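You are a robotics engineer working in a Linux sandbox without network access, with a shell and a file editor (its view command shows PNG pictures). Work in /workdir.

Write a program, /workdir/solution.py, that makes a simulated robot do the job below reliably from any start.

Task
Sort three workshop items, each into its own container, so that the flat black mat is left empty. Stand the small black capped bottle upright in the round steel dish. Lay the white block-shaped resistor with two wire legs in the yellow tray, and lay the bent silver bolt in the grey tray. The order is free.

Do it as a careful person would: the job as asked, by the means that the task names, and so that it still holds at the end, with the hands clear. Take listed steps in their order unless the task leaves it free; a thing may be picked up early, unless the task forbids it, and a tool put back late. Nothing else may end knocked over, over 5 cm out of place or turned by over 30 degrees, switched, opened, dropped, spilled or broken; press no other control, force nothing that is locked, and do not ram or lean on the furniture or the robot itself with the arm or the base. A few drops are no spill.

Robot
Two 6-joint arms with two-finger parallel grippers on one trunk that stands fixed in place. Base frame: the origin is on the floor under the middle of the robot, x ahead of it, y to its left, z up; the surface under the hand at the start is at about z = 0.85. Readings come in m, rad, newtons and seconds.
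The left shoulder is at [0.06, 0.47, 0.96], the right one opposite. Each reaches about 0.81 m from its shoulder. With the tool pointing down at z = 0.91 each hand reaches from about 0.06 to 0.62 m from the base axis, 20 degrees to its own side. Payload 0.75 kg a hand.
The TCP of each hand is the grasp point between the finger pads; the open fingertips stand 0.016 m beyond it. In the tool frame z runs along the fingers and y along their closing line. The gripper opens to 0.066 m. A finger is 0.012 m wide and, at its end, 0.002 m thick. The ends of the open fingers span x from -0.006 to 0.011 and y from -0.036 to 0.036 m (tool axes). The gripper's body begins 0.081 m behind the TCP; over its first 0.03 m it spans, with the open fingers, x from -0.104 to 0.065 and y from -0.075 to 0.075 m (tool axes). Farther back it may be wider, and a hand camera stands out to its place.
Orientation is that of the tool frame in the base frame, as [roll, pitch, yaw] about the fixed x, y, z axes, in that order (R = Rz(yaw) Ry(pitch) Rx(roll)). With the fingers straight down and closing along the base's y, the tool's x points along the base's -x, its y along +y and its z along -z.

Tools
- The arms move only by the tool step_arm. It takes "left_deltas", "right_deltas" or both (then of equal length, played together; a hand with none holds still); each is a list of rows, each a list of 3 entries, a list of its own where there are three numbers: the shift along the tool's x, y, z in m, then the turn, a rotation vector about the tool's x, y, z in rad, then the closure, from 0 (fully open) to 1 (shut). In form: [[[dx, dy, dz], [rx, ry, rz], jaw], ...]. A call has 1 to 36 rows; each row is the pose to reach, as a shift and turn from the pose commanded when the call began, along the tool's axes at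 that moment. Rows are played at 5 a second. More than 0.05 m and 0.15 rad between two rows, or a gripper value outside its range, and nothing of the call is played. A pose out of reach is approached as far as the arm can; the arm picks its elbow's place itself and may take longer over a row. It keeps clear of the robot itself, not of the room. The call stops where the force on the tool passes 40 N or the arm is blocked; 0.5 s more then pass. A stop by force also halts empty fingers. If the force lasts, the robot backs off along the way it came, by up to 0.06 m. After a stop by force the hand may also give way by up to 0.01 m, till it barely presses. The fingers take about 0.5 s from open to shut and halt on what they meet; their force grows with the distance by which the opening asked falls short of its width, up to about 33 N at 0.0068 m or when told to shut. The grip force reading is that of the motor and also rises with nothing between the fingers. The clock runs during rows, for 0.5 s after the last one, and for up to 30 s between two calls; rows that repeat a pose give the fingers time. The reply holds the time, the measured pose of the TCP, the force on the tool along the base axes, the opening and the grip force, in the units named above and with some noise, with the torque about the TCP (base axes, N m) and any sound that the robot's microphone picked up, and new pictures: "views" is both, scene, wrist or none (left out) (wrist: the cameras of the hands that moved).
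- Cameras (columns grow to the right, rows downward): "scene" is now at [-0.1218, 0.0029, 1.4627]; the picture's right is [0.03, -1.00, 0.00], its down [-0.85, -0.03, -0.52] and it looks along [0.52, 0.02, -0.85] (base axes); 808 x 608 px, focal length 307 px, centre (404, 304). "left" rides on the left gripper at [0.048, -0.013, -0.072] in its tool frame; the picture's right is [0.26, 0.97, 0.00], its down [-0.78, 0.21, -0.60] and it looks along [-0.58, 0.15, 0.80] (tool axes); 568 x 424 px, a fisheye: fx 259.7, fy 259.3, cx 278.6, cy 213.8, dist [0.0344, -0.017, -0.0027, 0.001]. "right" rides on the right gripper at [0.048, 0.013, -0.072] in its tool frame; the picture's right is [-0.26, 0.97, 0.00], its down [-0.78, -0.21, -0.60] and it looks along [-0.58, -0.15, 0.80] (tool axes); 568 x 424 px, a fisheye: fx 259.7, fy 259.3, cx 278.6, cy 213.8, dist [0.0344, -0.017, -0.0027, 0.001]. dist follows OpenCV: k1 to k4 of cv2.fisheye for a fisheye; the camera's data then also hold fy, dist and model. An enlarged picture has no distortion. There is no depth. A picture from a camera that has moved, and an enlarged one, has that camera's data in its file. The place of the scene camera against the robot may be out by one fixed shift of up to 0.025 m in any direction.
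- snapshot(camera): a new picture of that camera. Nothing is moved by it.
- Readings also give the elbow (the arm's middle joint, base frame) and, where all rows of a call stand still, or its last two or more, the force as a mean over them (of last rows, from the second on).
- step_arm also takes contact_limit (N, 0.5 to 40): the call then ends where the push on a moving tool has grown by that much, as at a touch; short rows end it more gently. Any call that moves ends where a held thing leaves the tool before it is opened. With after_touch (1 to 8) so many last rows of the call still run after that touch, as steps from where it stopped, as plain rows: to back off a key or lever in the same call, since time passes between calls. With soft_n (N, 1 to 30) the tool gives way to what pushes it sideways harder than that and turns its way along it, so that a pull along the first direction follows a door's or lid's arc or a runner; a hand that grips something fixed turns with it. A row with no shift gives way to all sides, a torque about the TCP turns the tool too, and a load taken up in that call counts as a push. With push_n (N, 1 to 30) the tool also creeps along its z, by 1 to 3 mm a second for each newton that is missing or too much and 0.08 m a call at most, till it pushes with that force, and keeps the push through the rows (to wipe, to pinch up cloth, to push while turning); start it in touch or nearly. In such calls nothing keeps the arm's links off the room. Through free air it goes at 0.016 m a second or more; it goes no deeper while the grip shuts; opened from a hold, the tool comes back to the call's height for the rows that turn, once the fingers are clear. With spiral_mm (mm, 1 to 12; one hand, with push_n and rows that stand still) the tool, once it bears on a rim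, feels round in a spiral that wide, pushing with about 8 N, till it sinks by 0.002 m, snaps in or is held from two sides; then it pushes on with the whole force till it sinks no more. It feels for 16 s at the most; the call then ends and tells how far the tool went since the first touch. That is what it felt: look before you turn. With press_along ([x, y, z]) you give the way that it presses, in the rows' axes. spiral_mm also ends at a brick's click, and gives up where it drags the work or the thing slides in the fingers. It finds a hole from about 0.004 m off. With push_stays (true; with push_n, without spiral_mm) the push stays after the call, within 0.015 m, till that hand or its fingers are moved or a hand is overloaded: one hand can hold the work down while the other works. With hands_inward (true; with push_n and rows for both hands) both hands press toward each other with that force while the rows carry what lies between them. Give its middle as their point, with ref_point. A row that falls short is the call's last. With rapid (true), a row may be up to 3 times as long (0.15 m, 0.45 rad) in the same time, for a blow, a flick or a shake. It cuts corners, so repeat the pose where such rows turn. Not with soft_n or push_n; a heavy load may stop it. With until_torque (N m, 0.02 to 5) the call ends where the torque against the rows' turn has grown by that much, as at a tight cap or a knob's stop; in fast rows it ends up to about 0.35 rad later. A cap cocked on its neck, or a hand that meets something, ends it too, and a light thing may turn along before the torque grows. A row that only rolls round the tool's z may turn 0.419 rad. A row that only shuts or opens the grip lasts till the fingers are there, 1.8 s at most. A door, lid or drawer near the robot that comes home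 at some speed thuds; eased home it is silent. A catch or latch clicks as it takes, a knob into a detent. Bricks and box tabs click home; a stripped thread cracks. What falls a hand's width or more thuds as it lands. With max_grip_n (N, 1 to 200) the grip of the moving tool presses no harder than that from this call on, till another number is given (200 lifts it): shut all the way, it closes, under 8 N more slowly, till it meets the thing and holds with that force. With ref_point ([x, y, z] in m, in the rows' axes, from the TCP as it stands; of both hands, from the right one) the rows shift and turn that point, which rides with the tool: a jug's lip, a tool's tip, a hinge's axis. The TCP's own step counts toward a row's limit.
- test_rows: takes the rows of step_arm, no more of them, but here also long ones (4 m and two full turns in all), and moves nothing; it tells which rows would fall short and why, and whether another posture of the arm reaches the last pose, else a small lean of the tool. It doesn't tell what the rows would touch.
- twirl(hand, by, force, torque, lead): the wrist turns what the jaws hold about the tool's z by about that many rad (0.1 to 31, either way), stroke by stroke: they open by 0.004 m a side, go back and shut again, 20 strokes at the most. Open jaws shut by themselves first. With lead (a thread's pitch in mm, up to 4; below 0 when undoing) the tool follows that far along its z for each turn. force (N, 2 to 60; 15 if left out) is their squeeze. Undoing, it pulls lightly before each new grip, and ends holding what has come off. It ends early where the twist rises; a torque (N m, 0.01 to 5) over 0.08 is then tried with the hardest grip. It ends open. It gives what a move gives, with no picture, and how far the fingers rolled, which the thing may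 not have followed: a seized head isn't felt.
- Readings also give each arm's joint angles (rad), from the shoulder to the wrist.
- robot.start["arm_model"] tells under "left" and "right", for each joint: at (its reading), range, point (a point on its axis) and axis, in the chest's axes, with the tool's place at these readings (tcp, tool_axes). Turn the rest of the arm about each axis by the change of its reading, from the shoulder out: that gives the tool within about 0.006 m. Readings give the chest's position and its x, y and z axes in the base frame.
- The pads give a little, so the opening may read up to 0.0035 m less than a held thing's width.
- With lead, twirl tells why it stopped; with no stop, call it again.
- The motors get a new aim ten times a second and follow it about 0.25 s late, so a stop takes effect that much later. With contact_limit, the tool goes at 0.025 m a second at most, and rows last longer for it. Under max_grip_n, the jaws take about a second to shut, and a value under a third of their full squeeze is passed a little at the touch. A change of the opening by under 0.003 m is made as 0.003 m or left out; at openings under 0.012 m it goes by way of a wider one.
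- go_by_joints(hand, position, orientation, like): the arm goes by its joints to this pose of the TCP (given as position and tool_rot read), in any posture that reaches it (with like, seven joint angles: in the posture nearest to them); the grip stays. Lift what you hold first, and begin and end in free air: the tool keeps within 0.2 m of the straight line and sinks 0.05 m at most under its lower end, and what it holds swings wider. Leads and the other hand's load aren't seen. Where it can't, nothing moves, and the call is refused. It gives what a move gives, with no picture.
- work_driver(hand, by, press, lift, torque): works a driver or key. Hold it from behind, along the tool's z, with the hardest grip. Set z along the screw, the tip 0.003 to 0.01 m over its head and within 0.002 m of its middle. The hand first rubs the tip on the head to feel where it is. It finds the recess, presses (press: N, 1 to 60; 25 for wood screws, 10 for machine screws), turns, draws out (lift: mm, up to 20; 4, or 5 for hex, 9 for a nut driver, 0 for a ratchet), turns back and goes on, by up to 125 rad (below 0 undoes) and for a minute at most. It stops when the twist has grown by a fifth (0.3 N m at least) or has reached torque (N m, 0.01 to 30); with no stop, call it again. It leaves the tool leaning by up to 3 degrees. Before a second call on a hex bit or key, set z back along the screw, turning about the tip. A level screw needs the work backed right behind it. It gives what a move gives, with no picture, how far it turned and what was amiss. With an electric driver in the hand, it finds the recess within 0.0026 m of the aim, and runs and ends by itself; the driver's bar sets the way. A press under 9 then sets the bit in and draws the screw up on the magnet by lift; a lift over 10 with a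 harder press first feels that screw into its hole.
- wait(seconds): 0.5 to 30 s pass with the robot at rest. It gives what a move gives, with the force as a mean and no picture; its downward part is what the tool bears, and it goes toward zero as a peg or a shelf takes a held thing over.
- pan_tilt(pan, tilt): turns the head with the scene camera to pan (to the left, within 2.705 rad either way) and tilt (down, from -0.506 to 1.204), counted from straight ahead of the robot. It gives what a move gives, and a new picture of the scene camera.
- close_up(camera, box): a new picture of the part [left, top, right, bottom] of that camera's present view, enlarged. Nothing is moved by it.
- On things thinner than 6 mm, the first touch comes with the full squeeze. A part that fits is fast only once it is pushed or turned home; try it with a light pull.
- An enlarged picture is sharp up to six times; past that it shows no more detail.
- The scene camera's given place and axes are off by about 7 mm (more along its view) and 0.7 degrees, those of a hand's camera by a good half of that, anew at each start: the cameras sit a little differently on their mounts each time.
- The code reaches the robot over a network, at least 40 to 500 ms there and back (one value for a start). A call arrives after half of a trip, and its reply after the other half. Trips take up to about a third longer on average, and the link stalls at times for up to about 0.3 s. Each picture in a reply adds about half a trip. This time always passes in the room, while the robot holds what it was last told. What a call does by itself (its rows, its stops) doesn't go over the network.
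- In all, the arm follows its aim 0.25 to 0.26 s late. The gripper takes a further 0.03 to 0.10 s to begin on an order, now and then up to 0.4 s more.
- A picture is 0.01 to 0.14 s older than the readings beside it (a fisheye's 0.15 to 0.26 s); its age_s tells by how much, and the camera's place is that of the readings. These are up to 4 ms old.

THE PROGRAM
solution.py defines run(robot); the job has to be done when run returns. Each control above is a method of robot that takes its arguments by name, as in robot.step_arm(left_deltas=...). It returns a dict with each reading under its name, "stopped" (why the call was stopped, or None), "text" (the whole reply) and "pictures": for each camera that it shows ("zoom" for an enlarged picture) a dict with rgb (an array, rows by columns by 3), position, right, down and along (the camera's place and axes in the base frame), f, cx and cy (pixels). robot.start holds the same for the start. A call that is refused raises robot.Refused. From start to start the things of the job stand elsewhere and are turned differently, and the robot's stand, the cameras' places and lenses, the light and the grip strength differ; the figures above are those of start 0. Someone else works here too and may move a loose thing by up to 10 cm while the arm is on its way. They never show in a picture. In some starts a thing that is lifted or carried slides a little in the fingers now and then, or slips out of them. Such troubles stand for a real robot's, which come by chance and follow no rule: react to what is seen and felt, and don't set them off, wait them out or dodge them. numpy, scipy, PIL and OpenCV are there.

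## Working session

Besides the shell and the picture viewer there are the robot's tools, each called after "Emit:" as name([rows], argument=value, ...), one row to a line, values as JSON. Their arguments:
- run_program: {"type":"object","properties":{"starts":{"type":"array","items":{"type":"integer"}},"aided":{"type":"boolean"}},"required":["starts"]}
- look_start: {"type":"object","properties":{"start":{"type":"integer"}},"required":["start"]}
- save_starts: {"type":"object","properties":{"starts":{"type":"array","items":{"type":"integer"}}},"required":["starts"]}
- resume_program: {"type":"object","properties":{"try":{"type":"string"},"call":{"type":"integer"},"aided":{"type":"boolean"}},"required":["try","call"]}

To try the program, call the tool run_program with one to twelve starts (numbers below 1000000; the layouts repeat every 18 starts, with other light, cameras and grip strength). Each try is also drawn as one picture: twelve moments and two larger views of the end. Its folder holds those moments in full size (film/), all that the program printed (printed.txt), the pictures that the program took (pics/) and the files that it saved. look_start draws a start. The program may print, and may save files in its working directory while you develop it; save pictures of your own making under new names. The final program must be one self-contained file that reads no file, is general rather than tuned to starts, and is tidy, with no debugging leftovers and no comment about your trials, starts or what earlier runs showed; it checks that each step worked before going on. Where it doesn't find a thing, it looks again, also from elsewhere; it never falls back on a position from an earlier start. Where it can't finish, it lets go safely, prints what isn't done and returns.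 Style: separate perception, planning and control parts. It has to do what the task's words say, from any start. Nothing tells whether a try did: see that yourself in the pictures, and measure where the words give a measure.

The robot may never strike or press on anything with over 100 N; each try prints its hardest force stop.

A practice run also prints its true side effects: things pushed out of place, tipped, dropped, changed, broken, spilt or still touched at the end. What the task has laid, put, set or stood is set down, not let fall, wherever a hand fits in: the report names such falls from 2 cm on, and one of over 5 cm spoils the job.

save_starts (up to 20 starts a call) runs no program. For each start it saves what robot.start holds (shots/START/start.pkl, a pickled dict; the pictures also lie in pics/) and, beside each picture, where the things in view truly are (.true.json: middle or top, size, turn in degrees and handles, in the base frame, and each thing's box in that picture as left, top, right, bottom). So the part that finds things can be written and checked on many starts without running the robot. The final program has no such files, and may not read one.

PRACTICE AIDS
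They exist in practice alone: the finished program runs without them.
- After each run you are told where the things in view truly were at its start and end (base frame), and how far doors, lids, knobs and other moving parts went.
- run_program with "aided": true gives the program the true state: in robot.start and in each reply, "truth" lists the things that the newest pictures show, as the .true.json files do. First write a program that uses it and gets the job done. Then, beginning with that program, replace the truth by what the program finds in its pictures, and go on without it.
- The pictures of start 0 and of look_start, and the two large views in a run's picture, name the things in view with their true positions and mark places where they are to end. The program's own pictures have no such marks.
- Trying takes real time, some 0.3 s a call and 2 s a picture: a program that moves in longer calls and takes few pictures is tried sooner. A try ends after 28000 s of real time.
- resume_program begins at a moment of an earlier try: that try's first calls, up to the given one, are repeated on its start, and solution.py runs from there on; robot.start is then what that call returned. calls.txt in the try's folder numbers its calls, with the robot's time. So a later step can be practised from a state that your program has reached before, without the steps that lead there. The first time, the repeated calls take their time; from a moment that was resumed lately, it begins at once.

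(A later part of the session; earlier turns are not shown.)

View /tmp/a.png

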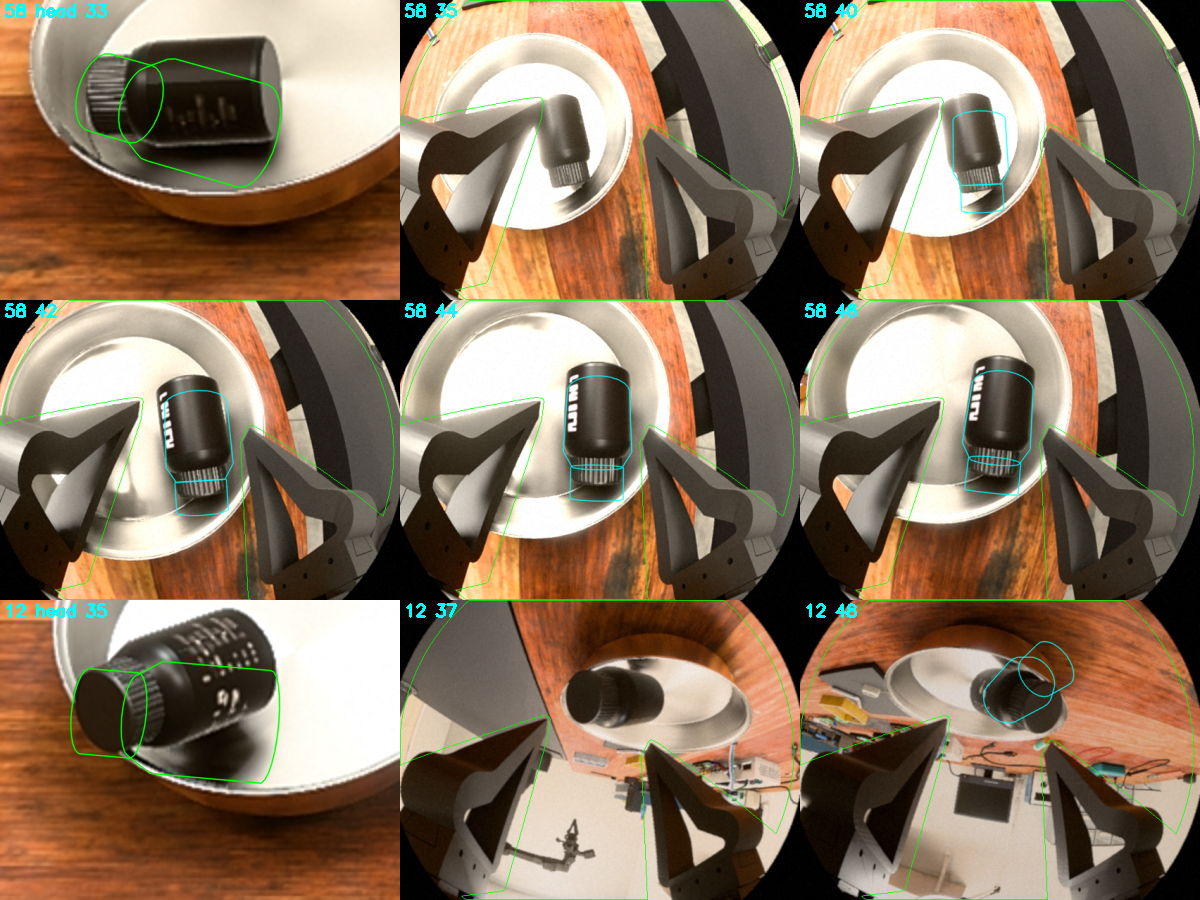

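```bash
cd /workdir; ls; wc -l src/*.py; cat build.sh; cat src/p0_head.py src/p1_cam.py src/p2_shape.py
```

```text
build.sh
dev
pics
runs
shots
solution.py
src
src_v1
start0
tab.py
  100 src/p0_head.py
  162 src/p1_cam.py
  250 src/p2_shape.py
  121 src/p3_calib.py
   96 src/p4_map.py
  183 src/p5_scene.py
  189 src/p6_plan.py
  183 src/p7_ctl.py
  210 src/p8_task.py
 1494 total
#!/bin/bash
cd /workdir; cat src/p*.py > solution.py; [ "$1" = dev ] && cat dev/rec.py >> solution.py; python -c "import ast;ast.parse(open('solution.py').read())"; wc -l solution.py
"""Clear the black mat: bottle into the steel dish, resistor into the yellow tray, bolt into the grey tray.

Perception  The head camera maps the bench from above and finds things by their outlines. Each hand
            picture is matched to the wood grain of that map, which tells where the fingers truly are.
Planning    Chooses the hand, the grasp and the way of setting down within the arms' reach.
Control     Moves the arms, making up for the friction of their joints.
Task        Pick, carry, set down and check, with a fresh look before every step.

Lengths are in metres, angles in radians. Unless said otherwise, places are in the frame of the map.
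"""
import copy
import itertools
from contextlib import contextmanager
from dataclasses import dataclass, replace

import cv2
import numpy as np
from scipy.optimize import least_squares
from scipy.spatial import ConvexHull
from scipy.spatial.transform import Rotation

BENCH_Z = 0.85
UP = np.array([0.0, 0.0, 1.0])
TOOL_DOWN = np.diag([-1.0, 1.0, -1.0])
FULL_OPENING = 0.066
FINGERTIP = np.array([0.0037, 0.0, 0.016])


class Trouble(Exception):
    """A step did not work; the job goes on from a fresh look at the bench."""


def turn(vector):
    return Rotation.from_rotvec(vector).as_matrix()


def turn_vector(matrix):
    return Rotation.from_matrix(matrix).as_rotvec()


def yawed(angle):
    return turn(angle * UP)


def pitched(angle):
    return turn([0.0, angle, 0.0])


def wrap(angle, period=2 * np.pi):
    return (angle + period / 2) % period - period / 2


def ramp(values, zero, one):
    return np.clip((values - zero) / (one - zero), 0, 1).astype(np.float32)


def length(vector):
    return float(np.linalg.norm(vector))


@dataclass
class Pose:
    """A frame: its origin p and its axes as the columns of R."""
    p: np.ndarray
    R: np.ndarray

    @staticmethod
    def flat(x, y, z, yaw=0.0):
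        return Pose(np.array([x, y, z], float), yawed(yaw))

    @property
    def yaw(self):
        return float(np.arctan2(self.R[1, 0], self.R[0, 0]))

    def __matmul__(self, other):
        return Pose(self.p + self.R @ other.p, self.R @ other.R)

    def inverse(self):
        return Pose(-self.R.T @ self.p, self.R.T)

    def apply(self, points):
        return np.asarray(points) @ self.R.T + self.p

    def shifted(self, shift):
        return Pose(self.p + shift, self.R)

    def raised(self, height):
        return self.shifted(height * UP)

    def nudged(self, step):
        """Shifted by step[:3] and turned about its own origin by step[3:], both in outer axes."""
        return Pose(self.p + step[:3], turn(step[3:]) @ self.R)

    def distance(self, other):
        return length(other.p - self.p)

    def angle(self, other):
        return length(turn_vector(other.R @ self.R.T))


# ---------------------------------------------------------------------------------------------------
# Perception: cameras and colours
# ---------------------------------------------------------------------------------------------------

FISHEYE_FIELD = 1.08


class Grid:
    """A square-pixel raster on a level plane; rows run along x, columns along y."""

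    def __init__(self, centre, half, pitch, z):
        self.count = 2 * np.ceil(np.broadcast_to(half, 2) / pitch).astype(int) + 1
        self.origin = np.asarray(centre[:2], float) - (self.count // 2) * pitch
        self.pitch, self.z = pitch, z

    def points(self):
        rows, columns = np.indices(self.count)
        return self.to_world(np.stack([columns, rows], -1))

    def to_world(self, pixels):
        xy = self.origin + np.asarray(pixels)[..., ::-1] * self.pitch
        return np.concatenate([xy, np.full_like(xy[..., :1], self.z)], -1)

    def to_pixels(self, points):
        return ((np.asarray(points)[..., :2] - self.origin) / self.pitch)[..., ::-1]


class View:
    """A picture with its camera model (pinhole or fisheye) and a mask of the pixels that show the room."""

    def __init__(self, picture):
        self.rgb = picture["rgb"]
        axes = np.array([picture["right"], picture["down"], picture["along"]]).T
        self.pose = Pose(np.array(picture["position"], float), Rotation.from_matrix(axes).as_matrix())
        self.focal = np.array([picture["f"], picture.get("fy", picture["f"])], float)
        self.centre = np.array([picture["cx"], picture["cy"]], float)
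        self.fisheye = picture.get("dist")
        self.clear = np.ones(self.rgb.shape[:2], np.uint8)
        if self.fisheye is not None:
            off_axis = np.linalg.norm((np.indices(self.clear.shape[::-1]).T - self.centre) / self.focal, axis=-1)
            self.clear[off_axis > FISHEYE_FIELD] = 0

    def at(self, pose):
        other = copy.copy(self)
        other.pose = pose
        return other

    def covered_by(self, parts, margin=0):
        """The mask of the pixels that the convex parts hide, widened by so many pixels."""
        mask = np.zeros_like(self.clear)
        for part in parts:
            pixels = np.clip(self.project(part), -4000, 4000)
            cv2.fillConvexPoly(mask, cv2.convexHull(np.rint(pixels).astype(np.int32)), 1)
        return grow(mask, margin) if margin else mask

    def without(self, parts, margin=2):
        other = copy.copy(self)
        other.clear = self.clear & ~self.covered_by(parts, margin)
        return other

    def project(self, points):
        local = (np.asarray(points) - self.pose.p) @ self.pose.R
        if self.fisheye is None:
            return local[..., :2] / np.maximum(local[..., 2:], 1e-6) * self.focal + self.centre
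        off_axis = np.maximum(np.linalg.norm(local[..., :2], axis=-1, keepdims=True), 1e-9)
        angle = np.minimum(np.arctan2(off_axis, local[..., 2:]), 1.6)
        stretch = np.polyval([*self.fisheye[::-1], 1.0], angle * angle)
        return local[..., :2] / off_axis * angle * stretch * self.focal + self.centre

    def sample(self, image, points):
        """The values of an image of this view's size at the pixels that show a raster of points."""
        return cv2.remap(image, self.project(points).astype(np.float32), None, cv2.INTER_LINEAR).astype(np.float32)

    def onto_plane(self, points, z):
        """Where the points appear on the level plane at height z, seen from this camera."""
        rays = np.asarray(points) - self.pose.p
        return self.pose.p + rays * ((z - self.pose.p[2]) / np.minimum(rays[..., 2:], -1e-3))

    def from_above(self, grid):
        """The picture laid onto the grid, and the mask of what it shows there."""
        points = grid.points()
        pixels = self.project(points).astype(np.float32)
        middle = points[len(points) // 2, points.shape[1] // 2]
        blur = 0.4 * grid.pitch * self.focal[0] / length(middle - self.pose.p)
        source = cv2.GaussianBlur(self.rgb, (0, 0), blur) if blur > 0.6 else self.rgb
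        return (cv2.remap(source, pixels, None, cv2.INTER_LINEAR).astype(np.float32),
                cv2.remap(self.clear, pixels, None, cv2.INTER_NEAREST).astype(np.float32))


def stitch(views):
    """One wide view out of equally enlarged parts of the same camera's picture."""
    whole = copy.copy(views[0])
    whole.centre = np.max([view.centre for view in views], axis=0)
    size = np.max([whole.centre - view.centre + view.rgb.shape[1::-1] for view in views], axis=0).astype(int)
    total, weight = np.zeros((size[1], size[0], 3), np.float32), np.zeros((size[1], size[0]), np.float32)
    for view in views:
        scale = whole.focal / view.focal
        warp = np.c_[np.diag(scale), whole.centre - scale * view.centre]
        inward = cv2.distanceTransform(np.pad(view.clear, 1), cv2.DIST_L1, 3)[1:-1, 1:-1] - 0.99
        share = cv2.warpAffine(inward, warp, tuple(size)) ** 2
        total += share[..., None] * cv2.warpAffine(view.rgb, warp, tuple(size), flags=cv2.INTER_CUBIC,
                                                   borderMode=cv2.BORDER_REPLICATE)
        weight += share
    whole.rgb = np.rint(total / np.maximum(weight, 1e-9)[..., None]).astype(np.uint8)
    whole.clear = (weight > 0).astype(np.uint8)
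    return whole


def disc(radius):
    size = 2 * max(1, round(radius)) + 1
    return cv2.getStructuringElement(cv2.MORPH_ELLIPSE, (size, size))


def grow(mask, pixels):
    return cv2.dilate(mask, disc(pixels))


def warmth(rgb):
    return (rgb[..., 0] - rgb[..., 2]) / (rgb.max(-1) + 12)


def hue(rgb):
    """0 for red, 1 for yellow."""
    return (rgb[..., 1] - rgb[..., 2]) / np.maximum(rgb[..., 0] - rgb[..., 2], 8)


def saturation(rgb):
    return (rgb.max(-1) - rgb.min(-1)) / (rgb.max(-1) + 12)


def neutral(rgb):
    return ramp(saturation(rgb), 0.33, 0.2)


def dark_neutral(rgb):
    return np.maximum(neutral(rgb) * ramp(rgb[..., 1], 175, 145), ramp(rgb.max(-1), 60, 35))


def light_neutral(rgb):
    return neutral(rgb) * (0.7 * ramp(rgb[..., 1], 15, 35) + 0.3 * ramp(rgb[..., 1], 90, 140))


def yellow(rgb):
    return ramp(hue(rgb), 0.52, 0.64) * ramp(warmth(rgb), 0.2, 0.33)


def wood(rgb, least_warmth=0.25):
    return (warmth(rgb) > least_warmth) & (hue(rgb) < 0.64) & (rgb[..., 0] > 65)


def pallor(rgb):
    return rgb.min(-1) / 255


def white(rgb):
    return ramp(rgb.min(-1), 90, 180) * ramp(saturation(rgb), 0.36, 0.14)


def black(rgb):
    return ramp(np.log(rgb.max(-1) + 1), np.log(130), np.log(30))


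# ---------------------------------------------------------------------------------------------------
# Perception: the things of the job
# ---------------------------------------------------------------------------------------------------

def block(size_x, size_y, bottom, top, corner=0.0):
    """Corner points of an upright block whose upright edges are rounded."""
    angles = np.linspace(0, 2 * np.pi, 24, endpoint=False) + np.pi / 24
    round_ = np.c_[np.cos(angles), np.sin(angles)]
    ring = np.sign(round_) * (np.array([size_x, size_y]) / 2 - corner) + corner * round_
    return np.vstack([np.c_[ring, np.full(len(ring), z)] for z in (bottom, top)])


def rod(start, end, radius):
    """Points on the two rims of a round rod."""
    start, end = np.array(start, float), np.array(end, float)
    across = np.linalg.svd([end - start])[2][1:]
    angles = np.linspace(0, 2 * np.pi, 20, endpoint=False)
    ring = radius * np.c_[np.cos(angles), np.sin(angles)] @ across
    return np.vstack([start + ring, end + ring])


def cylinder(radius, bottom, top):
    return block(2 * radius, 2 * radius, bottom, top, radius)


def filled(part, steps=5):
    """The part's points, and more along the lines from its first half to its second."""
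    return np.linspace(*np.split(part, 2), steps).reshape(-1, 3)


@dataclass(eq=False)
class Shape:
    """A thing at rest, as convex parts in a frame whose origin lies on its support."""
    parts: list
    colour: object         # picture -> 0..1, high on the thing and low around it
    period: float          # turn after which it looks the same; 0 for a round thing
    border: float          # width of the surroundings that it is compared with
    sure: float            # score from which a match counts
    slim: float = 0.0      # patches of its colour that are wider than this are background
    glints: bool = False   # it is told by how much its colour varies from point to point
    faces: list = None     # the parts that show its colour, if not all do
    blanks: tuple = ()     # parts in front that lack the colour
    sites: tuple = ()      # places for the fingertips, which close along a site's y
    righted: Pose = None   # its frame as it is to be set down, if it has fallen over

    @property
    def height(self):
        return max(part[:, 2].max() for part in self.parts)

    @property
    def radius(self):
        return max(np.linalg.norm(part[:, :2], axis=1).max() for part in self.parts)


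@dataclass
class Sighting:
    shape: Shape
    pose: Pose
    score: float

    @property
    def parts(self):
        return [self.pose.apply(part) for part in self.shape.parts]

    @property
    def certainty(self):
        return self.score / self.shape.sure


@dataclass(eq=False)
class Holder:
    """The mat or a container: things rest on its floor, a block whose top is the floor's surface."""
    name: str
    shape: Shape
    floor: np.ndarray
    mouth: np.ndarray = None   # the inner edge of its rim

    @property
    def floor_z(self):
        return BENCH_Z + self.floor[:, 2].max()

    @property
    def depth(self):
        return self.shape.height - self.floor[:, 2].max()


@dataclass(eq=False)
class Item:
    """A thing to be sorted; its first shape is the one in which it stands or lies at the start."""
    name: str
    shapes: tuple
    home: Holder
    width: float           # between the fingers
    opening: float         # of the fingers as they come down around it


MAT_SIZE, MAT_EDGE_ROUNDING = np.array([0.14, 0.118, 0.009]), 0.0005
MAT_BLOCK = block(*MAT_SIZE[:2], 0, MAT_SIZE[2])
MAT = Holder("black mat", Shape([MAT_BLOCK], dark_neutral, np.pi, 0.012, 0.35), MAT_BLOCK)

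TRAY_BLOCK = block(0.1, 0.07, 0, 0.02, 0.005)
TRAY_FLOOR, TRAY_MOUTH = (block(0.094, 0.064, z, z, 0.003) for z in (0.002, 0.02))
YELLOW_TRAY = Holder("yellow tray", Shape([TRAY_BLOCK], yellow, np.pi, 0.008, 0.4), TRAY_FLOOR, TRAY_MOUTH)
GREY_TRAY = Holder("grey tray", Shape([TRAY_BLOCK], light_neutral, np.pi, 0.008, 0.5), TRAY_FLOOR, TRAY_MOUTH)
DISH = Holder("steel dish", Shape([cylinder(0.074, 0, 0.042)], light_neutral, 0, 0.01, 0.45,
                                  faces=[cylinder(0.074, 0.04, 0.042)]),
              cylinder(0.056, 0.014, 0.014), cylinder(0.069, 0.042, 0.042))
CONTAINERS = (DISH, YELLOW_TRAY, GREY_TRAY)
HOLDERS = (*CONTAINERS, MAT)


def bottle_shapes():
    radius, height, neck = 0.018, 0.059, 0.043
    body = np.vstack([cylinder(radius, 0, 0.035), cylinder(0.013, 0, neck)])
    cap = cylinder(0.0137, neck, height)
    standing = Shape([body, cap], black, 0, 0.005, 0.25, slim=0.06, blanks=(cylinder(0.0137, height, height),),
                     sites=tuple(Pose.flat(0, 0, 0.016, yaw) for yaw in np.arange(0, np.pi, np.pi / 12)))
    righted = Pose(np.array([-0.024, 0, radius]), pitched(np.pi / 2))
    lying = Shape([righted.apply(body), righted.apply(cap)], black, 2 * np.pi, 0.005, 0.25, slim=0.06,
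                  sites=(Pose.flat(0, 0, 0.008),), righted=righted)
    return standing, lying


def resistor_shapes():
    legs = rod((-0.0325, 0, 0.002), (0.0325, 0, 0.002), 0.0006)
    return (Shape([block(0.023, 0.009, 0, 0.009), legs], white, np.pi, 0.004, 0.3, slim=0.02,
                  faces=[block(0.023, 0.009, 0.007, 0.009), legs], sites=(Pose.flat(0, 0, 0),)),)


def bolt_shapes():
    """The bolt lying on either side."""
    radius, shapes = 0.0038, []
    for side in (1, -1):
        plain, bend, thread = np.array([[-0.0335, -0.013, radius], [0.003, 0.014, radius],
                                        [0.0325, -0.013, radius]]) * [side, 1, 1]
        legs = [(end - bend) / length(end - bend) for end in (plain, thread)]
        sites = tuple(Pose.flat(*(bend + 0.018 * leg)[:2], 0, np.arctan2(leg[1], leg[0])) for leg in legs)
        shapes.append(Shape([rod(bend, plain, radius), rod(bend, thread, radius)], pallor, 2 * np.pi, 0.005, 0.3,
                            glints=True, sites=sites, faces=[rod(bend, end, radius + 0.001) for end in (plain, thread)]))
    return tuple(shapes)


BOTTLE = Item("bottle", bottle_shapes(), DISH, 0.036, 0.062)
BOLT = Item("bolt", bolt_shapes(), GREY_TRAY, 0.0075, 0.024)
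RESISTOR = Item("resistor", resistor_shapes(), YELLOW_TRAY, 0.009, 0.026)
ITEMS = (BOTTLE, BOLT, RESISTOR)


def finger_parts(opening):
    """The two fingers in the tool frame; each is given by its section at three heights."""
    sections = ((0.016, (-0.0015, 0.009), (0.0, 0.0022)), (-0.012, (-0.0115, 0.0145), (0.0024, 0.014)),
                (-0.07, (-0.036, 0.027), (0.005, 0.044)))
    corners = np.array([list(itertools.product(xs, ys, [z])) for z, xs, ys in sections])
    finger = np.vstack([np.linspace(a, b, 8).reshape(-1, 3) for a, b in itertools.pairwise(corners)])
    return [(finger + [0, opening / 2, 0]) * [1, side, 1] for side in (-1, 1)]


GRIPPER_BODY = np.array(list(itertools.product(np.linspace(-0.104, 0.075, 8), np.linspace(-0.075, 0.075, 7),
                                               (-0.081, -0.111))))


def gripper_points(opening):
    return np.vstack([*finger_parts(opening), GRIPPER_BODY])


# ---------------------------------------------------------------------------------------------------
# Perception: finding things by their outlines
# ---------------------------------------------------------------------------------------------------

def silhouette(view, shape, pose, grid):
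    """The thing's coloured faces as this view would show them when laid onto the grid, from 0 to 1."""
    fine = 3
    mask = np.zeros(grid.count * fine, np.uint8)
    for parts, value in ((shape.faces or shape.parts, 255), (shape.blanks, 0)):
        for part in parts:
            pixels = (grid.to_pixels(view.onto_plane(pose.apply(part), grid.z)) + 0.5) * fine - 0.5
            cv2.fillConvexPoly(mask, cv2.convexHull(np.rint(pixels * 16).astype(np.int32)), value, shift=4)
    return cv2.resize(mask, tuple(grid.count[::-1]), interpolation=cv2.INTER_AREA).astype(np.float32) / 255


def peak_offset(before, middle, after):
    """Where a parabola through three neighbouring values has its top, from the middle one."""
    return np.clip(0.5 * (after - before) / np.maximum(2 * middle - before - after, 1e-9), -0.5, 0.5)


def match_outline(view, shape, centre, half, yaws, pitch):
    """The best places for the shape within half of the centre: its colour inside less its colour around it."""
    z = centre[2] + shape.height / 2
    corners = np.vstack([view.onto_plane(Pose.flat(*centre, yaw).apply(np.vstack(shape.parts)), z) for yaw in yaws])
    stencil = Grid(centre, np.minimum(np.abs(corners - centre)[:, :2].max(0), 0.15) + shape.border, pitch, z)
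    search = Grid(centre, half, pitch, centre[2])
    rgb, clear = view.from_above(Grid(centre, (search.count // 2 + stencil.count // 2 - 0.5) * pitch, pitch, z))
    colour = shape.colour(rgb) * clear
    if shape.slim:
        patch = disc(shape.slim / 2 / pitch)
        colour = np.maximum(colour - cv2.dilate(cv2.erode(colour + 1 - clear, patch) * clear, patch), 0)
    if shape.glints:
        clear = cv2.erode(clear, disc(0.0022 / pitch))
        smooth = cv2.GaussianBlur(colour, (0, 0), 0.0004 / pitch)
        colour = ramp(cv2.morphologyEx(smooth, cv2.MORPH_GRADIENT, disc(0.0017 / pitch)), 0.09, 0.27) * clear

    def mean_under(mask):
        seen = cv2.matchTemplate(clear, mask, cv2.TM_CCORR) / mask.sum()
        return cv2.matchTemplate(colour, mask, cv2.TM_CCORR) / mask.sum() / np.maximum(seen, 0.3), seen

    scores = []
    for yaw in yaws:
        inside = silhouette(view, shape, Pose.flat(*centre, yaw), stencil)
        around = grow(inside, shape.border / pitch) - inside
        (within, seen), (without, seen_around) = mean_under(inside), mean_under(around)
        scores.append((within - without) * ramp(np.minimum(seen, seen_around), 0.15, 0.35))
    scores = np.array(scores)
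    padded = np.pad(scores, 1, mode="reflect" if min(scores.shape) > 1 else "edge")
    while scores.max() > 0:
        index = np.array(np.unravel_index(scores.argmax(), scores.shape))
        exact = index + [peak_offset(*(padded[tuple(index + 1 + k * axis)] for k in (-1, 0, 1)))
                         for axis in np.eye(3, dtype=int)]
        yaw = np.interp(exact[0], np.arange(len(yaws)), yaws)
        yield Sighting(shape, Pose.flat(*search.to_world(exact[:0:-1]), yaw), float(scores.max()))
        apart = np.linalg.norm(search.points() - search.to_world(index[:0:-1]), axis=-1)
        scores[:, apart < 0.7 * shape.radius] = 0


def match_near(view, sighting, half=0.003, turn_step=0.02):
    """The best match of the same shape close to a sighting."""
    shape = sighting.shape
    yaws = sighting.pose.yaw + turn_step * np.arange(-3, 4) if shape.period else [0.0]
    matches = match_outline(view, shape, sighting.pose.p, half, yaws, np.clip(shape.radius / 70, 0.0005, 0.001))
    return next(matches, replace(sighting, score=0.0))


def sharpen(view, sighting):
    """The same thing, placed as exactly as the view allows."""
    return match_near(view, match_near(view, sighting, 0.012, 0.06))


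def candidates(view, shape, centre, half, count=3):
    """The best sightings of the shape, resting at the centre's height and within half of it."""
    yaws = np.arange(0, shape.period, 0.13) if shape.period else [0.0]
    rough = match_outline(view, shape, np.asarray(centre, float), half, yaws,
                          np.clip(shape.radius / 24, 0.0012, 0.004))
    return [sharpen(view, sighting) for sighting in itertools.islice(rough, count)]


def surest(sightings):
    """The best of the sightings, or None if it isn't good enough."""
    best = max(sightings, key=lambda sighting: sighting.certainty, default=None)
    return best if best and best.certainty >= 1 else None
```

```bash
cd /workdir; cat src/p3_calib.py src/p4_map.py src/p5_scene.py
```

```text
# ---------------------------------------------------------------------------------------------------
# Perception: where the cameras truly are
# ---------------------------------------------------------------------------------------------------

def refit(view, points, pixels, directions, prior, spread):
    """Moves the camera till the points meet their pixels, each along its direction (scaled by 1 / noise).

    spread is how far the camera may lie from the prior pose: a shift and a turn. Returns the moved view
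    and the points' misses in units of their noise.
    """
    unit = np.repeat(spread, 3)

    def misses(step):
        return np.sum((view.at(prior.nudged(step * unit)).project(points) - pixels) * directions, axis=1)

    def cost(step):
        miss = misses(step)
        return np.r_[np.sign(miss) * 2 * np.sqrt(np.log1p(miss ** 2 / 4)), step]

    start = np.r_[view.pose.p - prior.p, turn_vector(view.pose.R @ prior.R.T)] / unit
    step = least_squares(cost, start + 1e-3, diff_step=1e-3, max_nfev=40).x
    return view.at(prior.nudged(step * unit)), np.abs(misses(step))


def find_edges(view, edges, reach):
    """Points along straight edges, the pixels where the picture brightens most across them, and the normals.

    An edge is its two ends and a point on its dark side.
    """
    found = []
    red = cv2.GaussianBlur(view.rgb[..., 0].astype(np.float32), (0, 0), 0.7)
    across, along = np.arange(-reach, reach + 0.5, 0.5), np.arange(-2, 3)
    for start, end, dark in edges:
        points = start + np.linspace(0.08, 0.92, 20)[:, None] * (end - start)
        pixels = view.project(points)
        tangent = view.project(points + 0.01 * (end - start)) - pixels
        tangent /= np.linalg.norm(tangent, axis=1, keepdims=True)
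        normal = tangent[:, ::-1] * [1, -1]
        normal *= np.sign(np.sum((pixels - view.project(dark)) * normal))
        probes = (pixels[:, None, None] + across[:, None, None] * normal[:, None, None]
                  + along[:, None] * tangent[:, None, None])
        profile = cv2.remap(red, probes.reshape(len(points), -1, 2).astype(np.float32), None, cv2.INTER_LINEAR,
                            borderMode=cv2.BORDER_REPLICATE).reshape(probes.shape[:3]).mean(2)
        rise = np.gradient(profile, axis=1)
        darkness = ramp(np.maximum.accumulate(profile, axis=1), 255, 60)
        rows, best = np.arange(len(points)), (rise * darkness)[:, 1:-1].argmax(1) + 1
        best = np.clip(best + np.array([rise[rows, np.clip(best + k, 0, len(across) - 1)]
                                        for k in range(-2, 3)]).argmax(0) - 2, 1, len(across) - 2)
        offset = across[best] + 0.5 * peak_offset(*(rise[rows, best + k] for k in (-1, 0, 1)))
        clear = rise[rows, best] > 2.5
        found.append((points[clear], (pixels + offset[:, None] * normal)[clear], normal[clear]))
    return [np.vstack(column) for column in zip(*found)]


def fit_to_edges(view, edges, spread, reach):
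    """The view with its camera moved so that known edges fall into place, and the share of them that do."""
    prior = view.pose
    for search, noise in ((reach, reach / 4), (reach / 2, 1.0), (3, 0.4)):
        points, pixels, normals = find_edges(view, edges, search)
        view, misses = refit(view, points, pixels, normals / noise, prior, spread)
    return view, np.sum(misses < 2.5) / (20 * len(edges))


def true_head_view(view, mat):
    """Corrects the head camera's height and tilt by the known size of the mat."""
    edges, half = [], MAT_SIZE / 2 - [MAT_EDGE_ROUNDING, 0, 0]
    for outward in np.array([[1, 0, 0], [0, 1, 0], [-1, 0, 0], [0, -1, 0]]):
        middle, along = outward * half, np.cross(UP, outward) * half
        if (view.pose.p - mat.apply(middle)) @ mat.R @ outward < 0:
            middle = middle + MAT_SIZE * UP
        edges.append(mat.apply([middle - along, middle + along, middle - 0.02 * outward]))
    fitted, share = fit_to_edges(view, edges, (0.03, 0.025), 14)
    if share < 0.5:
        return view
    twist = yawed(turn_vector(view.pose.R @ fitted.pose.R.T)[2])
    return view.at(Pose(np.r_[view.pose.p[:2], fitted.pose.p[2]], twist @ fitted.pose.R))


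def finger_edges(opening):
    """The straight edges near the two fingertips, in the tool frame."""
    edges = []
    for side in (-1, 1):
        front, back, back_root, outer, outer_root = (np.array(
            [[8.64, -0.11, 16], [-1.21, -0.11, 16], [-11.13, 2.62, -12], [8.64, 1.86, 16], [12.68, 10.61, -4]]
        ) / 1000 + [0, opening / 2, 0]) * [1, side, 1]
        dark = (front + back + back_root + outer_root) / 4
        edges += [(front, back, dark), (back, back_root, dark), (outer, outer_root, dark)]
    return edges


def fit_mount(view, opening):
    """Where a hand camera sits on its tool, from a view of the fingers placed in the tool frame; or None."""
    edges = finger_edges(opening)
    points = np.vstack([np.linspace(start, end, 10)[1:-1] for start, end, _ in edges])
    normals = []
    for start, end, dark in map(view.project, map(np.array, edges)):
        normal = (end - start)[::-1] * [1, -1] / length(end - start)
        normals += [normal * np.sign((start - dark) @ normal)] * 8
    shifts = np.array(list(itertools.product(np.linspace(-0.009, 0.009, 19), repeat=3)))
    pixels = view.project(points - shifts[:, None])
    darkness = ramp(cv2.GaussianBlur(view.rgb.max(2).astype(np.float32), (0, 0), 1.5), 150, 70)
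    inner, outer = (cv2.remap(darkness, (pixels + step * np.array(normals)).astype(np.float32), None,
                              cv2.INTER_LINEAR, borderMode=cv2.BORDER_REPLICATE) for step in (-4, 4))
    rough = view.at(view.pose.shifted(shifts[(inner - outer).mean(1).argmax()]))
    fitted, share = fit_to_edges(rough, edges, (0.004, 0.006), 10)
    return fitted.pose if share > 0.65 else None


def without_gripper(view, opening):
    """A hand camera's view, placed in the tool frame, less the fingers and the corners that they come from."""
    other = copy.copy(view)
    other.clear = view.clear.copy()
    rows, columns = view.clear.shape
    for finger, column in zip(finger_parts(opening), (0, columns)):
        pixels = np.vstack([view.project(finger[finger[:, 2] > -0.062]), [column, rows]])
        outline = cv2.convexHull(np.rint(pixels).astype(np.int32))
        cv2.fillConvexPoly(other.clear, outline, 0)
        cv2.polylines(other.clear, [outline], True, 0, 5)
    return other


def grain(view, grid):
    """The wood's pattern on the grid with even contrast, zero off the wood, and the mask of the wood."""
    rgb, clear = view.from_above(grid)
    mask = cv2.morphologyEx(wood(rgb, 0.17).astype(np.float32), cv2.MORPH_CLOSE, np.ones((3, 3)))
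    mask = cv2.erode(mask * clear, np.ones((5, 5)))

    def smooth(values, sigma):
        return (cv2.GaussianBlur(values * mask, (0, 0), sigma)
                / np.maximum(cv2.GaussianBlur(mask, (0, 0), sigma), 1e-3))

    shade = np.log(np.maximum(rgb @ np.float32([1, 2, -1.5]), 0) + 30)    # less blue: less glare
    detail = smooth(shade, 0.9) - smooth(shade, 4)
    return mask * detail / np.sqrt(smooth(detail ** 2, 8) + 1e-4), mask


class BenchMap:
    """The bench top as the head camera sees it; places other views by their wood grain."""

    def __init__(self, view):
        self.view = view

    def _correlations(self, view, pitch, reach):
        """Patches of wood: their places as the view has them, and how well they match the map when shifted."""
        half, shifts = 16, round(reach / pitch)
        foot = view.pose.p + 0.04 * view.pose.R[:, 2]
        span = np.clip(1.8 * (view.pose.p[2] - BENCH_Z), 0.2, 0.32)
        grid = Grid(foot, span, pitch, BENCH_Z)
        seen, mask = grain(view, grid)
        known, known_mask = grain(self.view, Grid(foot, (grid.count // 2 + shifts - 0.5) * pitch, pitch, BENCH_Z))
        places, scores = [], []
        for row, column in itertools.product(*(range(half, count - half, 20) for count in grid.count)):
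            patch = np.s_[row - half:row + half + 1, column - half:column + half + 1]
            window = np.s_[row - half:row + half + 1 + 2 * shifts, column - half:column + half + 1 + 2 * shifts]
            if mask[patch].mean() > 0.6 and known_mask[window].mean() > 0.4:
                places.append(grid.to_world((column, row)))
                scores.append(cv2.matchTemplate(known[window], seen[patch], cv2.TM_CCORR)
                              / (np.sum(seen[patch] ** 2) + 0.2 * seen[patch].size))
        return np.array(places), np.array(scores)

    def _search(self, view, spread):
        """Among poses that fit the best matches of a few patches, the one that suits all patches best."""
        pitch = np.clip(0.009 * (view.pose.p[2] - BENCH_Z), 0.0012, 0.002)
        places, scores = self._correlations(view, pitch, 0.042)
        if len(places) < 8:
            return view
        count, middle, unit = len(places), scores.shape[1] // 2, np.repeat(spread, 3)
        rays = (places - view.pose.p) @ view.pose.R
        slopes = np.stack([view.at(moved := view.pose.nudged(1e-3 * step)).onto_plane(moved.apply(rays), BENCH_Z)
                           - places for step in np.diag(unit)], -1)[:, :2] / (1e-3 * pitch)
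        peaks = np.array(np.unravel_index(scores.reshape(count, -1).argmax(1), scores.shape[1:])).T - middle
        chance = np.maximum(scores.max((1, 2)), 0.01) ** 3
        chosen = np.random.default_rng(0).choice(count, (4000, 3), p=chance / chance.sum())
        system, wanted = slopes[chosen].reshape(-1, 6, 6), peaks[chosen].reshape(-1, 6, 1)
        steps = np.linalg.solve(system.transpose(0, 2, 1) @ system + np.eye(6),
                                system.transpose(0, 2, 1) @ wanted)[..., 0]
        cells = np.rint(np.einsum("pij,hj->ihp", slopes, steps)).astype(int) + middle + 1
        tolerant = np.pad([grow(score, 1) for score in scores], ((0, 0), (1, 1), (1, 1)))
        support = tolerant[(np.arange(count), *np.clip(cells, 0, 2 * middle + 2))].sum(1)
        return view.at(view.pose.nudged(steps[np.argmax(support - 0.1 * np.sum(steps ** 2, 1))] * unit))

    def _polish(self, view, prior, spread, pitch, reach):
        """Fits the pose to the patches' best matches; also gives the share of the patches that agree with it."""
        points, pixels, directions = [], [], []
        places, scores = self._correlations(view, pitch, reach)
        for place, score in zip(places, scores):
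            row, column = np.unravel_index(score.argmax(), score.shape)
            if score.max() < 0.3 or min(row, column) == 0 or max(row, column) == len(score) - 1:
                continue
            near = score[row - 1:row + 2, column - 1:column + 2]
            mixed = (near[2, 2] + near[0, 0] - near[0, 2] - near[2, 0]) / 4
            bends, axes = np.linalg.eigh(-np.array([[np.diff(near[:, 1], 2)[0], mixed],
                                                    [mixed, np.diff(near[1], 2)[0]]]))
            if bends[0] < 0.004:
                continue
            slope = np.array([near[2, 1] - near[0, 1], near[1, 2] - near[1, 0]]) / 2
            shift = np.array([row, column]) - len(score) // 2 + np.clip(axes @ (slope @ axes / bends), -1, 1)
            pixel = view.project(place)
            to_cells = np.linalg.inv((view.project(place + pitch * np.eye(3)[:2]) - pixel).T)
            for bend, axis in zip(bends, axes.T):
                points.append(place + np.r_[shift * pitch, 0])
                pixels.append(pixel)
                directions.append(axis @ to_cells * min(3.0, 8 * np.sqrt(bend)))
        if len(points) < 12:
            return view, 0
        view, misses = refit(view, np.array(points), np.array(pixels), np.array(directions), prior, spread)
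        return view, np.sum(misses.reshape(-1, 2).max(1) < 2) / np.clip(len(places), 16, 70)

    def place(self, view, spread):
        """The view with its camera where it truly is, or None; spread tells how far off it may be."""
        prior = view.pose
        view = self._search(view, spread)
        for pitch, reach in ((0.0016, 0.008), (0.0011, 0.004)):
            view, agreeing = self._polish(view, prior, spread, pitch, reach)
        return view if agreeing > 0.42 else None


# ---------------------------------------------------------------------------------------------------
# Perception: what lies where
# ---------------------------------------------------------------------------------------------------

WORK_CENTRE, WORK_HALF = np.array([0.39, 0.02, BENCH_Z]), np.array([0.24, 0.54])


def inside(part, points):
    """How far the points lie inside the convex part's outline as seen from above; below 0 outside."""
    walls = ConvexHull(part[:, :2]).equations
    return -(np.atleast_2d(points)[:, :2] @ walls[:, :2].T + walls[:, 2]).max(1)


def follow(view, sighting):
    """The thing found again near its last known place, or None."""
    return surest([sharpen(view, sighting)])


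def has_moved(view, last):
    """Whether a view from above a container's last known place shows it gone from there."""
    in_place = match_near(view, last).score
    best = surest(candidates(view, last.shape, last.pose.p, 0.1, count=1))
    return in_place < 0.2 or bool(best and best.score > in_place + 0.2 and best.pose.distance(last.pose) > 0.012)


def shows_well(view, sighting):
    """Whether the camera is high enough above the thing for its outline to be matched."""
    return view.pose.p[2] - sighting.pose.p[2] > 1.75 * sighting.shape.height


class Scene:
    """The mat, the containers and the items, as they were last seen."""

    def __init__(self, view):
        self.first = self.view = view
        self.seen = dict.fromkeys((*HOLDERS, *ITEMS))
        self.witnessed = {}    # what a hand camera has seen from close by
        self.doubts = []       # items, each with a place where a hand camera has not found it
        self.update(view)

    def update(self, view):
        """Takes in a new picture from the head camera."""
        self.view = view
        for thing, last in self.seen.items():
            again = last and follow(self.unobstructed(view, thing), last)
            self.seen[thing] = again if again and again.score > 0.85 * last.score else None
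        for thing in self.seen:
            self.seen[thing] = self.seen[thing] or self._find(thing)

    def _find(self, thing):
        sightings = self._search(thing, self.view, WORK_CENTRE, WORK_HALF)
        if known := self.witnessed.get(thing):
            sightings.append(replace(known, score=known.shape.sure + match_near(self.view, known).score))
        return surest(sightings)

    def spot(self, thing, view, centre, half):
        """Looks for the thing in a hand camera's view; the head's picture helps to tell look-alikes apart."""
        sightings = [sighting for sighting in self._search(thing, view, centre, half) if sighting.certainty >= 1]
        return max(sightings, key=lambda sighting: sighting.score + match_near(self.view, sighting).score, default=None)

    def _search(self, thing, view, centre, half):
        """Sightings within half of the centre. An item may rest on the mat, in any container or on the bench."""
        if thing in HOLDERS:
            return candidates(view, thing.shape, centre, half)
        view, sightings = self.unobstructed(view, thing), []
        for holder in (*filter(self.seen.get, HOLDERS), None):
            middle, reach = (self.seen[holder].pose.p, holder.shape.radius) if holder else (centre, half)
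            low = np.maximum(centre[:2] - half, middle[:2] - reach)
            high = np.minimum(centre[:2] + half, middle[:2] + reach)
            if np.all(low < high):
                place = np.r_[(low + high) / 2, holder.floor_z if holder else BENCH_Z]
                sightings += [self._discounted(thing, sighting, holder) for shape in thing.shapes
                              for sighting in candidates(view, shape, place, (high - low) / 2)
                              if self.holder_at(sighting.pose.p) is holder]
        return sightings

    def _discounted(self, item, sighting, holder):
        """Off the mat only what is new counts, and a place counts less each time the item wasn't there."""
        score = sighting.score
        if holder is not MAT:
            score -= match_near(self.unobstructed(self.first, item), sighting).score
        misses = sum(other is item and length(place - sighting.pose.p) < 0.015 for other, place in self.doubts)
        return replace(sighting, score=score * 0.7 ** misses)

    def witness(self, thing, sighting):
        self.seen[thing] = self.witnessed[thing] = sighting

    def forget(self, thing):
        self.seen[thing] = self.witnessed[thing] = None

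    def doubt(self, item):
        self.doubts.append((item, self.seen[item].pose.p))
        self.forget(item)

    def unobstructed(self, view, thing):
        """For an item: the view less the other items and the walls of the containers that are deeper than it."""
        if thing in HOLDERS:
            return view
        view = view.without(self.parts_except(thing), 4)
        for holder in filter(self.seen.get, CONTAINERS):
            seen = self.seen[holder]
            if holder.shape.height > thing.shapes[0].height:
                floor = view.covered_by([self.floor(holder)]) & view.covered_by([seen.pose.apply(holder.mouth)])
                view.clear &= ~grow(view.covered_by(seen.parts) & ~floor, 2)
        return view

    def floor(self, holder):
        return self.seen[holder].pose.apply(holder.floor)

    def holder_at(self, point):
        """The container or mat under the point; None on the bare bench."""
        return next((holder for holder in filter(self.seen.get, HOLDERS) if inside(self.floor(holder), point) > 0), None)

    def is_bench(self, points):
        """Whether the head camera sees wood at most of the points."""
        return wood(self.view.sample(self.view.rgb, points[None])).mean() > 0.8

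    def is_home(self, item):
        sighting = self.seen[item]
        return bool(sighting and self.holder_at(sighting.pose.p) is item.home and not sighting.shape.righted
                    and inside(self.floor(item.home), np.vstack(sighting.parts)).min() > -0.003)

    def parts_of(self, things):
        return [part for thing in things if self.seen[thing] for part in self.seen[thing].parts]

    def parts_except(self, item):
        return self.parts_of(other for other in ITEMS if other is not item)

    def strange(self):
        """The mask of what else the head camera sees: all but wood on the bench, dark parts in the yellow tray."""
        view = self.view
        rgb = cv2.GaussianBlur(view.rgb, (0, 0), 1).astype(np.float32)
        mask = ~wood(rgb) & (view.covered_by(self.parts_of(HOLDERS), 4) == 0) & (view.clear > 0)
        if tray := self.seen[YELLOW_TRAY]:
            mouth, floor = (view.covered_by([tray.pose.apply(part)]) > 0 for part in (TRAY_MOUTH, TRAY_FLOOR))
            dark = mouth & (rgb[..., 0] < np.where(floor, 0.72, 0.45) * np.median(rgb[mouth & floor, 0]))
            mask |= cv2.morphologyEx(dark.astype(np.uint8), cv2.MORPH_CLOSE, disc(3)) > 0
        return mask & (view.covered_by(self.parts_of(ITEMS), 4) == 0)


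class Terrain:
    """The heights of all that stands on the bench besides one item, for keeping clear of it."""

    def __init__(self, scene, item):
        self.grid = Grid(WORK_CENTRE, WORK_HALF + 0.1, 0.002, BENCH_Z)
        self.known = np.full(self.grid.count, BENCH_Z, np.float32)
        for holder in filter(scene.seen.get, HOLDERS):
            self._fill(*scene.seen[holder].parts)
            self._fill(scene.floor(holder))
        for part in scene.parts_except(item):
            self._fill(part)
        heights = self.known + self._clutter(scene)
        self.widened = np.dstack([heights, *(grow(heights, cells) for cells in (1, 2, 3, 4, 7))])

    def _fill(self, part):
        outline = cv2.convexHull(np.rint(self.grid.to_pixels(part) * 16).astype(np.int32))
        cv2.fillConvexPoly(self.known, outline, float(part[:, 2].max()), shift=4)

    def _clutter(self, scene):
        """How tall anything unknown may be at each place, by what it hides from the head camera."""
        strange, points, step = scene.strange().astype(np.float32), self.grid.points(), 0.002
        points[..., 2] = self.known
        solid, height = np.ones(self.grid.count, bool), np.zeros(self.grid.count, np.float32)
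        for rise in np.arange(step, 0.06, step):
            solid &= scene.view.sample(strange, points + rise * UP) > 0.5
            height += step * solid
        return height

    def _gaps(self, points):
        """How far the points stay above all things, as these are widened more and more."""
        cells = np.clip(np.rint(self.grid.to_pixels(points))[:, ::-1].astype(int), 0, self.grid.count - 1)
        return np.min(points[:, 2:] - self.widened[tuple(cells.T)], axis=0)

    def clearance(self, points):
        """How far the points stay above everything that is within a finger's width of them."""
        return self._gaps(points)[-1]

    def crowding(self, points):
        """The cost of the points coming near anything that is higher than they are."""
        depths = np.maximum(-self._gaps(points) - 0.0005, 0)
        return (depths[0] / 0.003) ** 2 + ramp(depths[1:-1], 0, 0.004) @ [1.2, 0.6, 0.3, 0.15]
```

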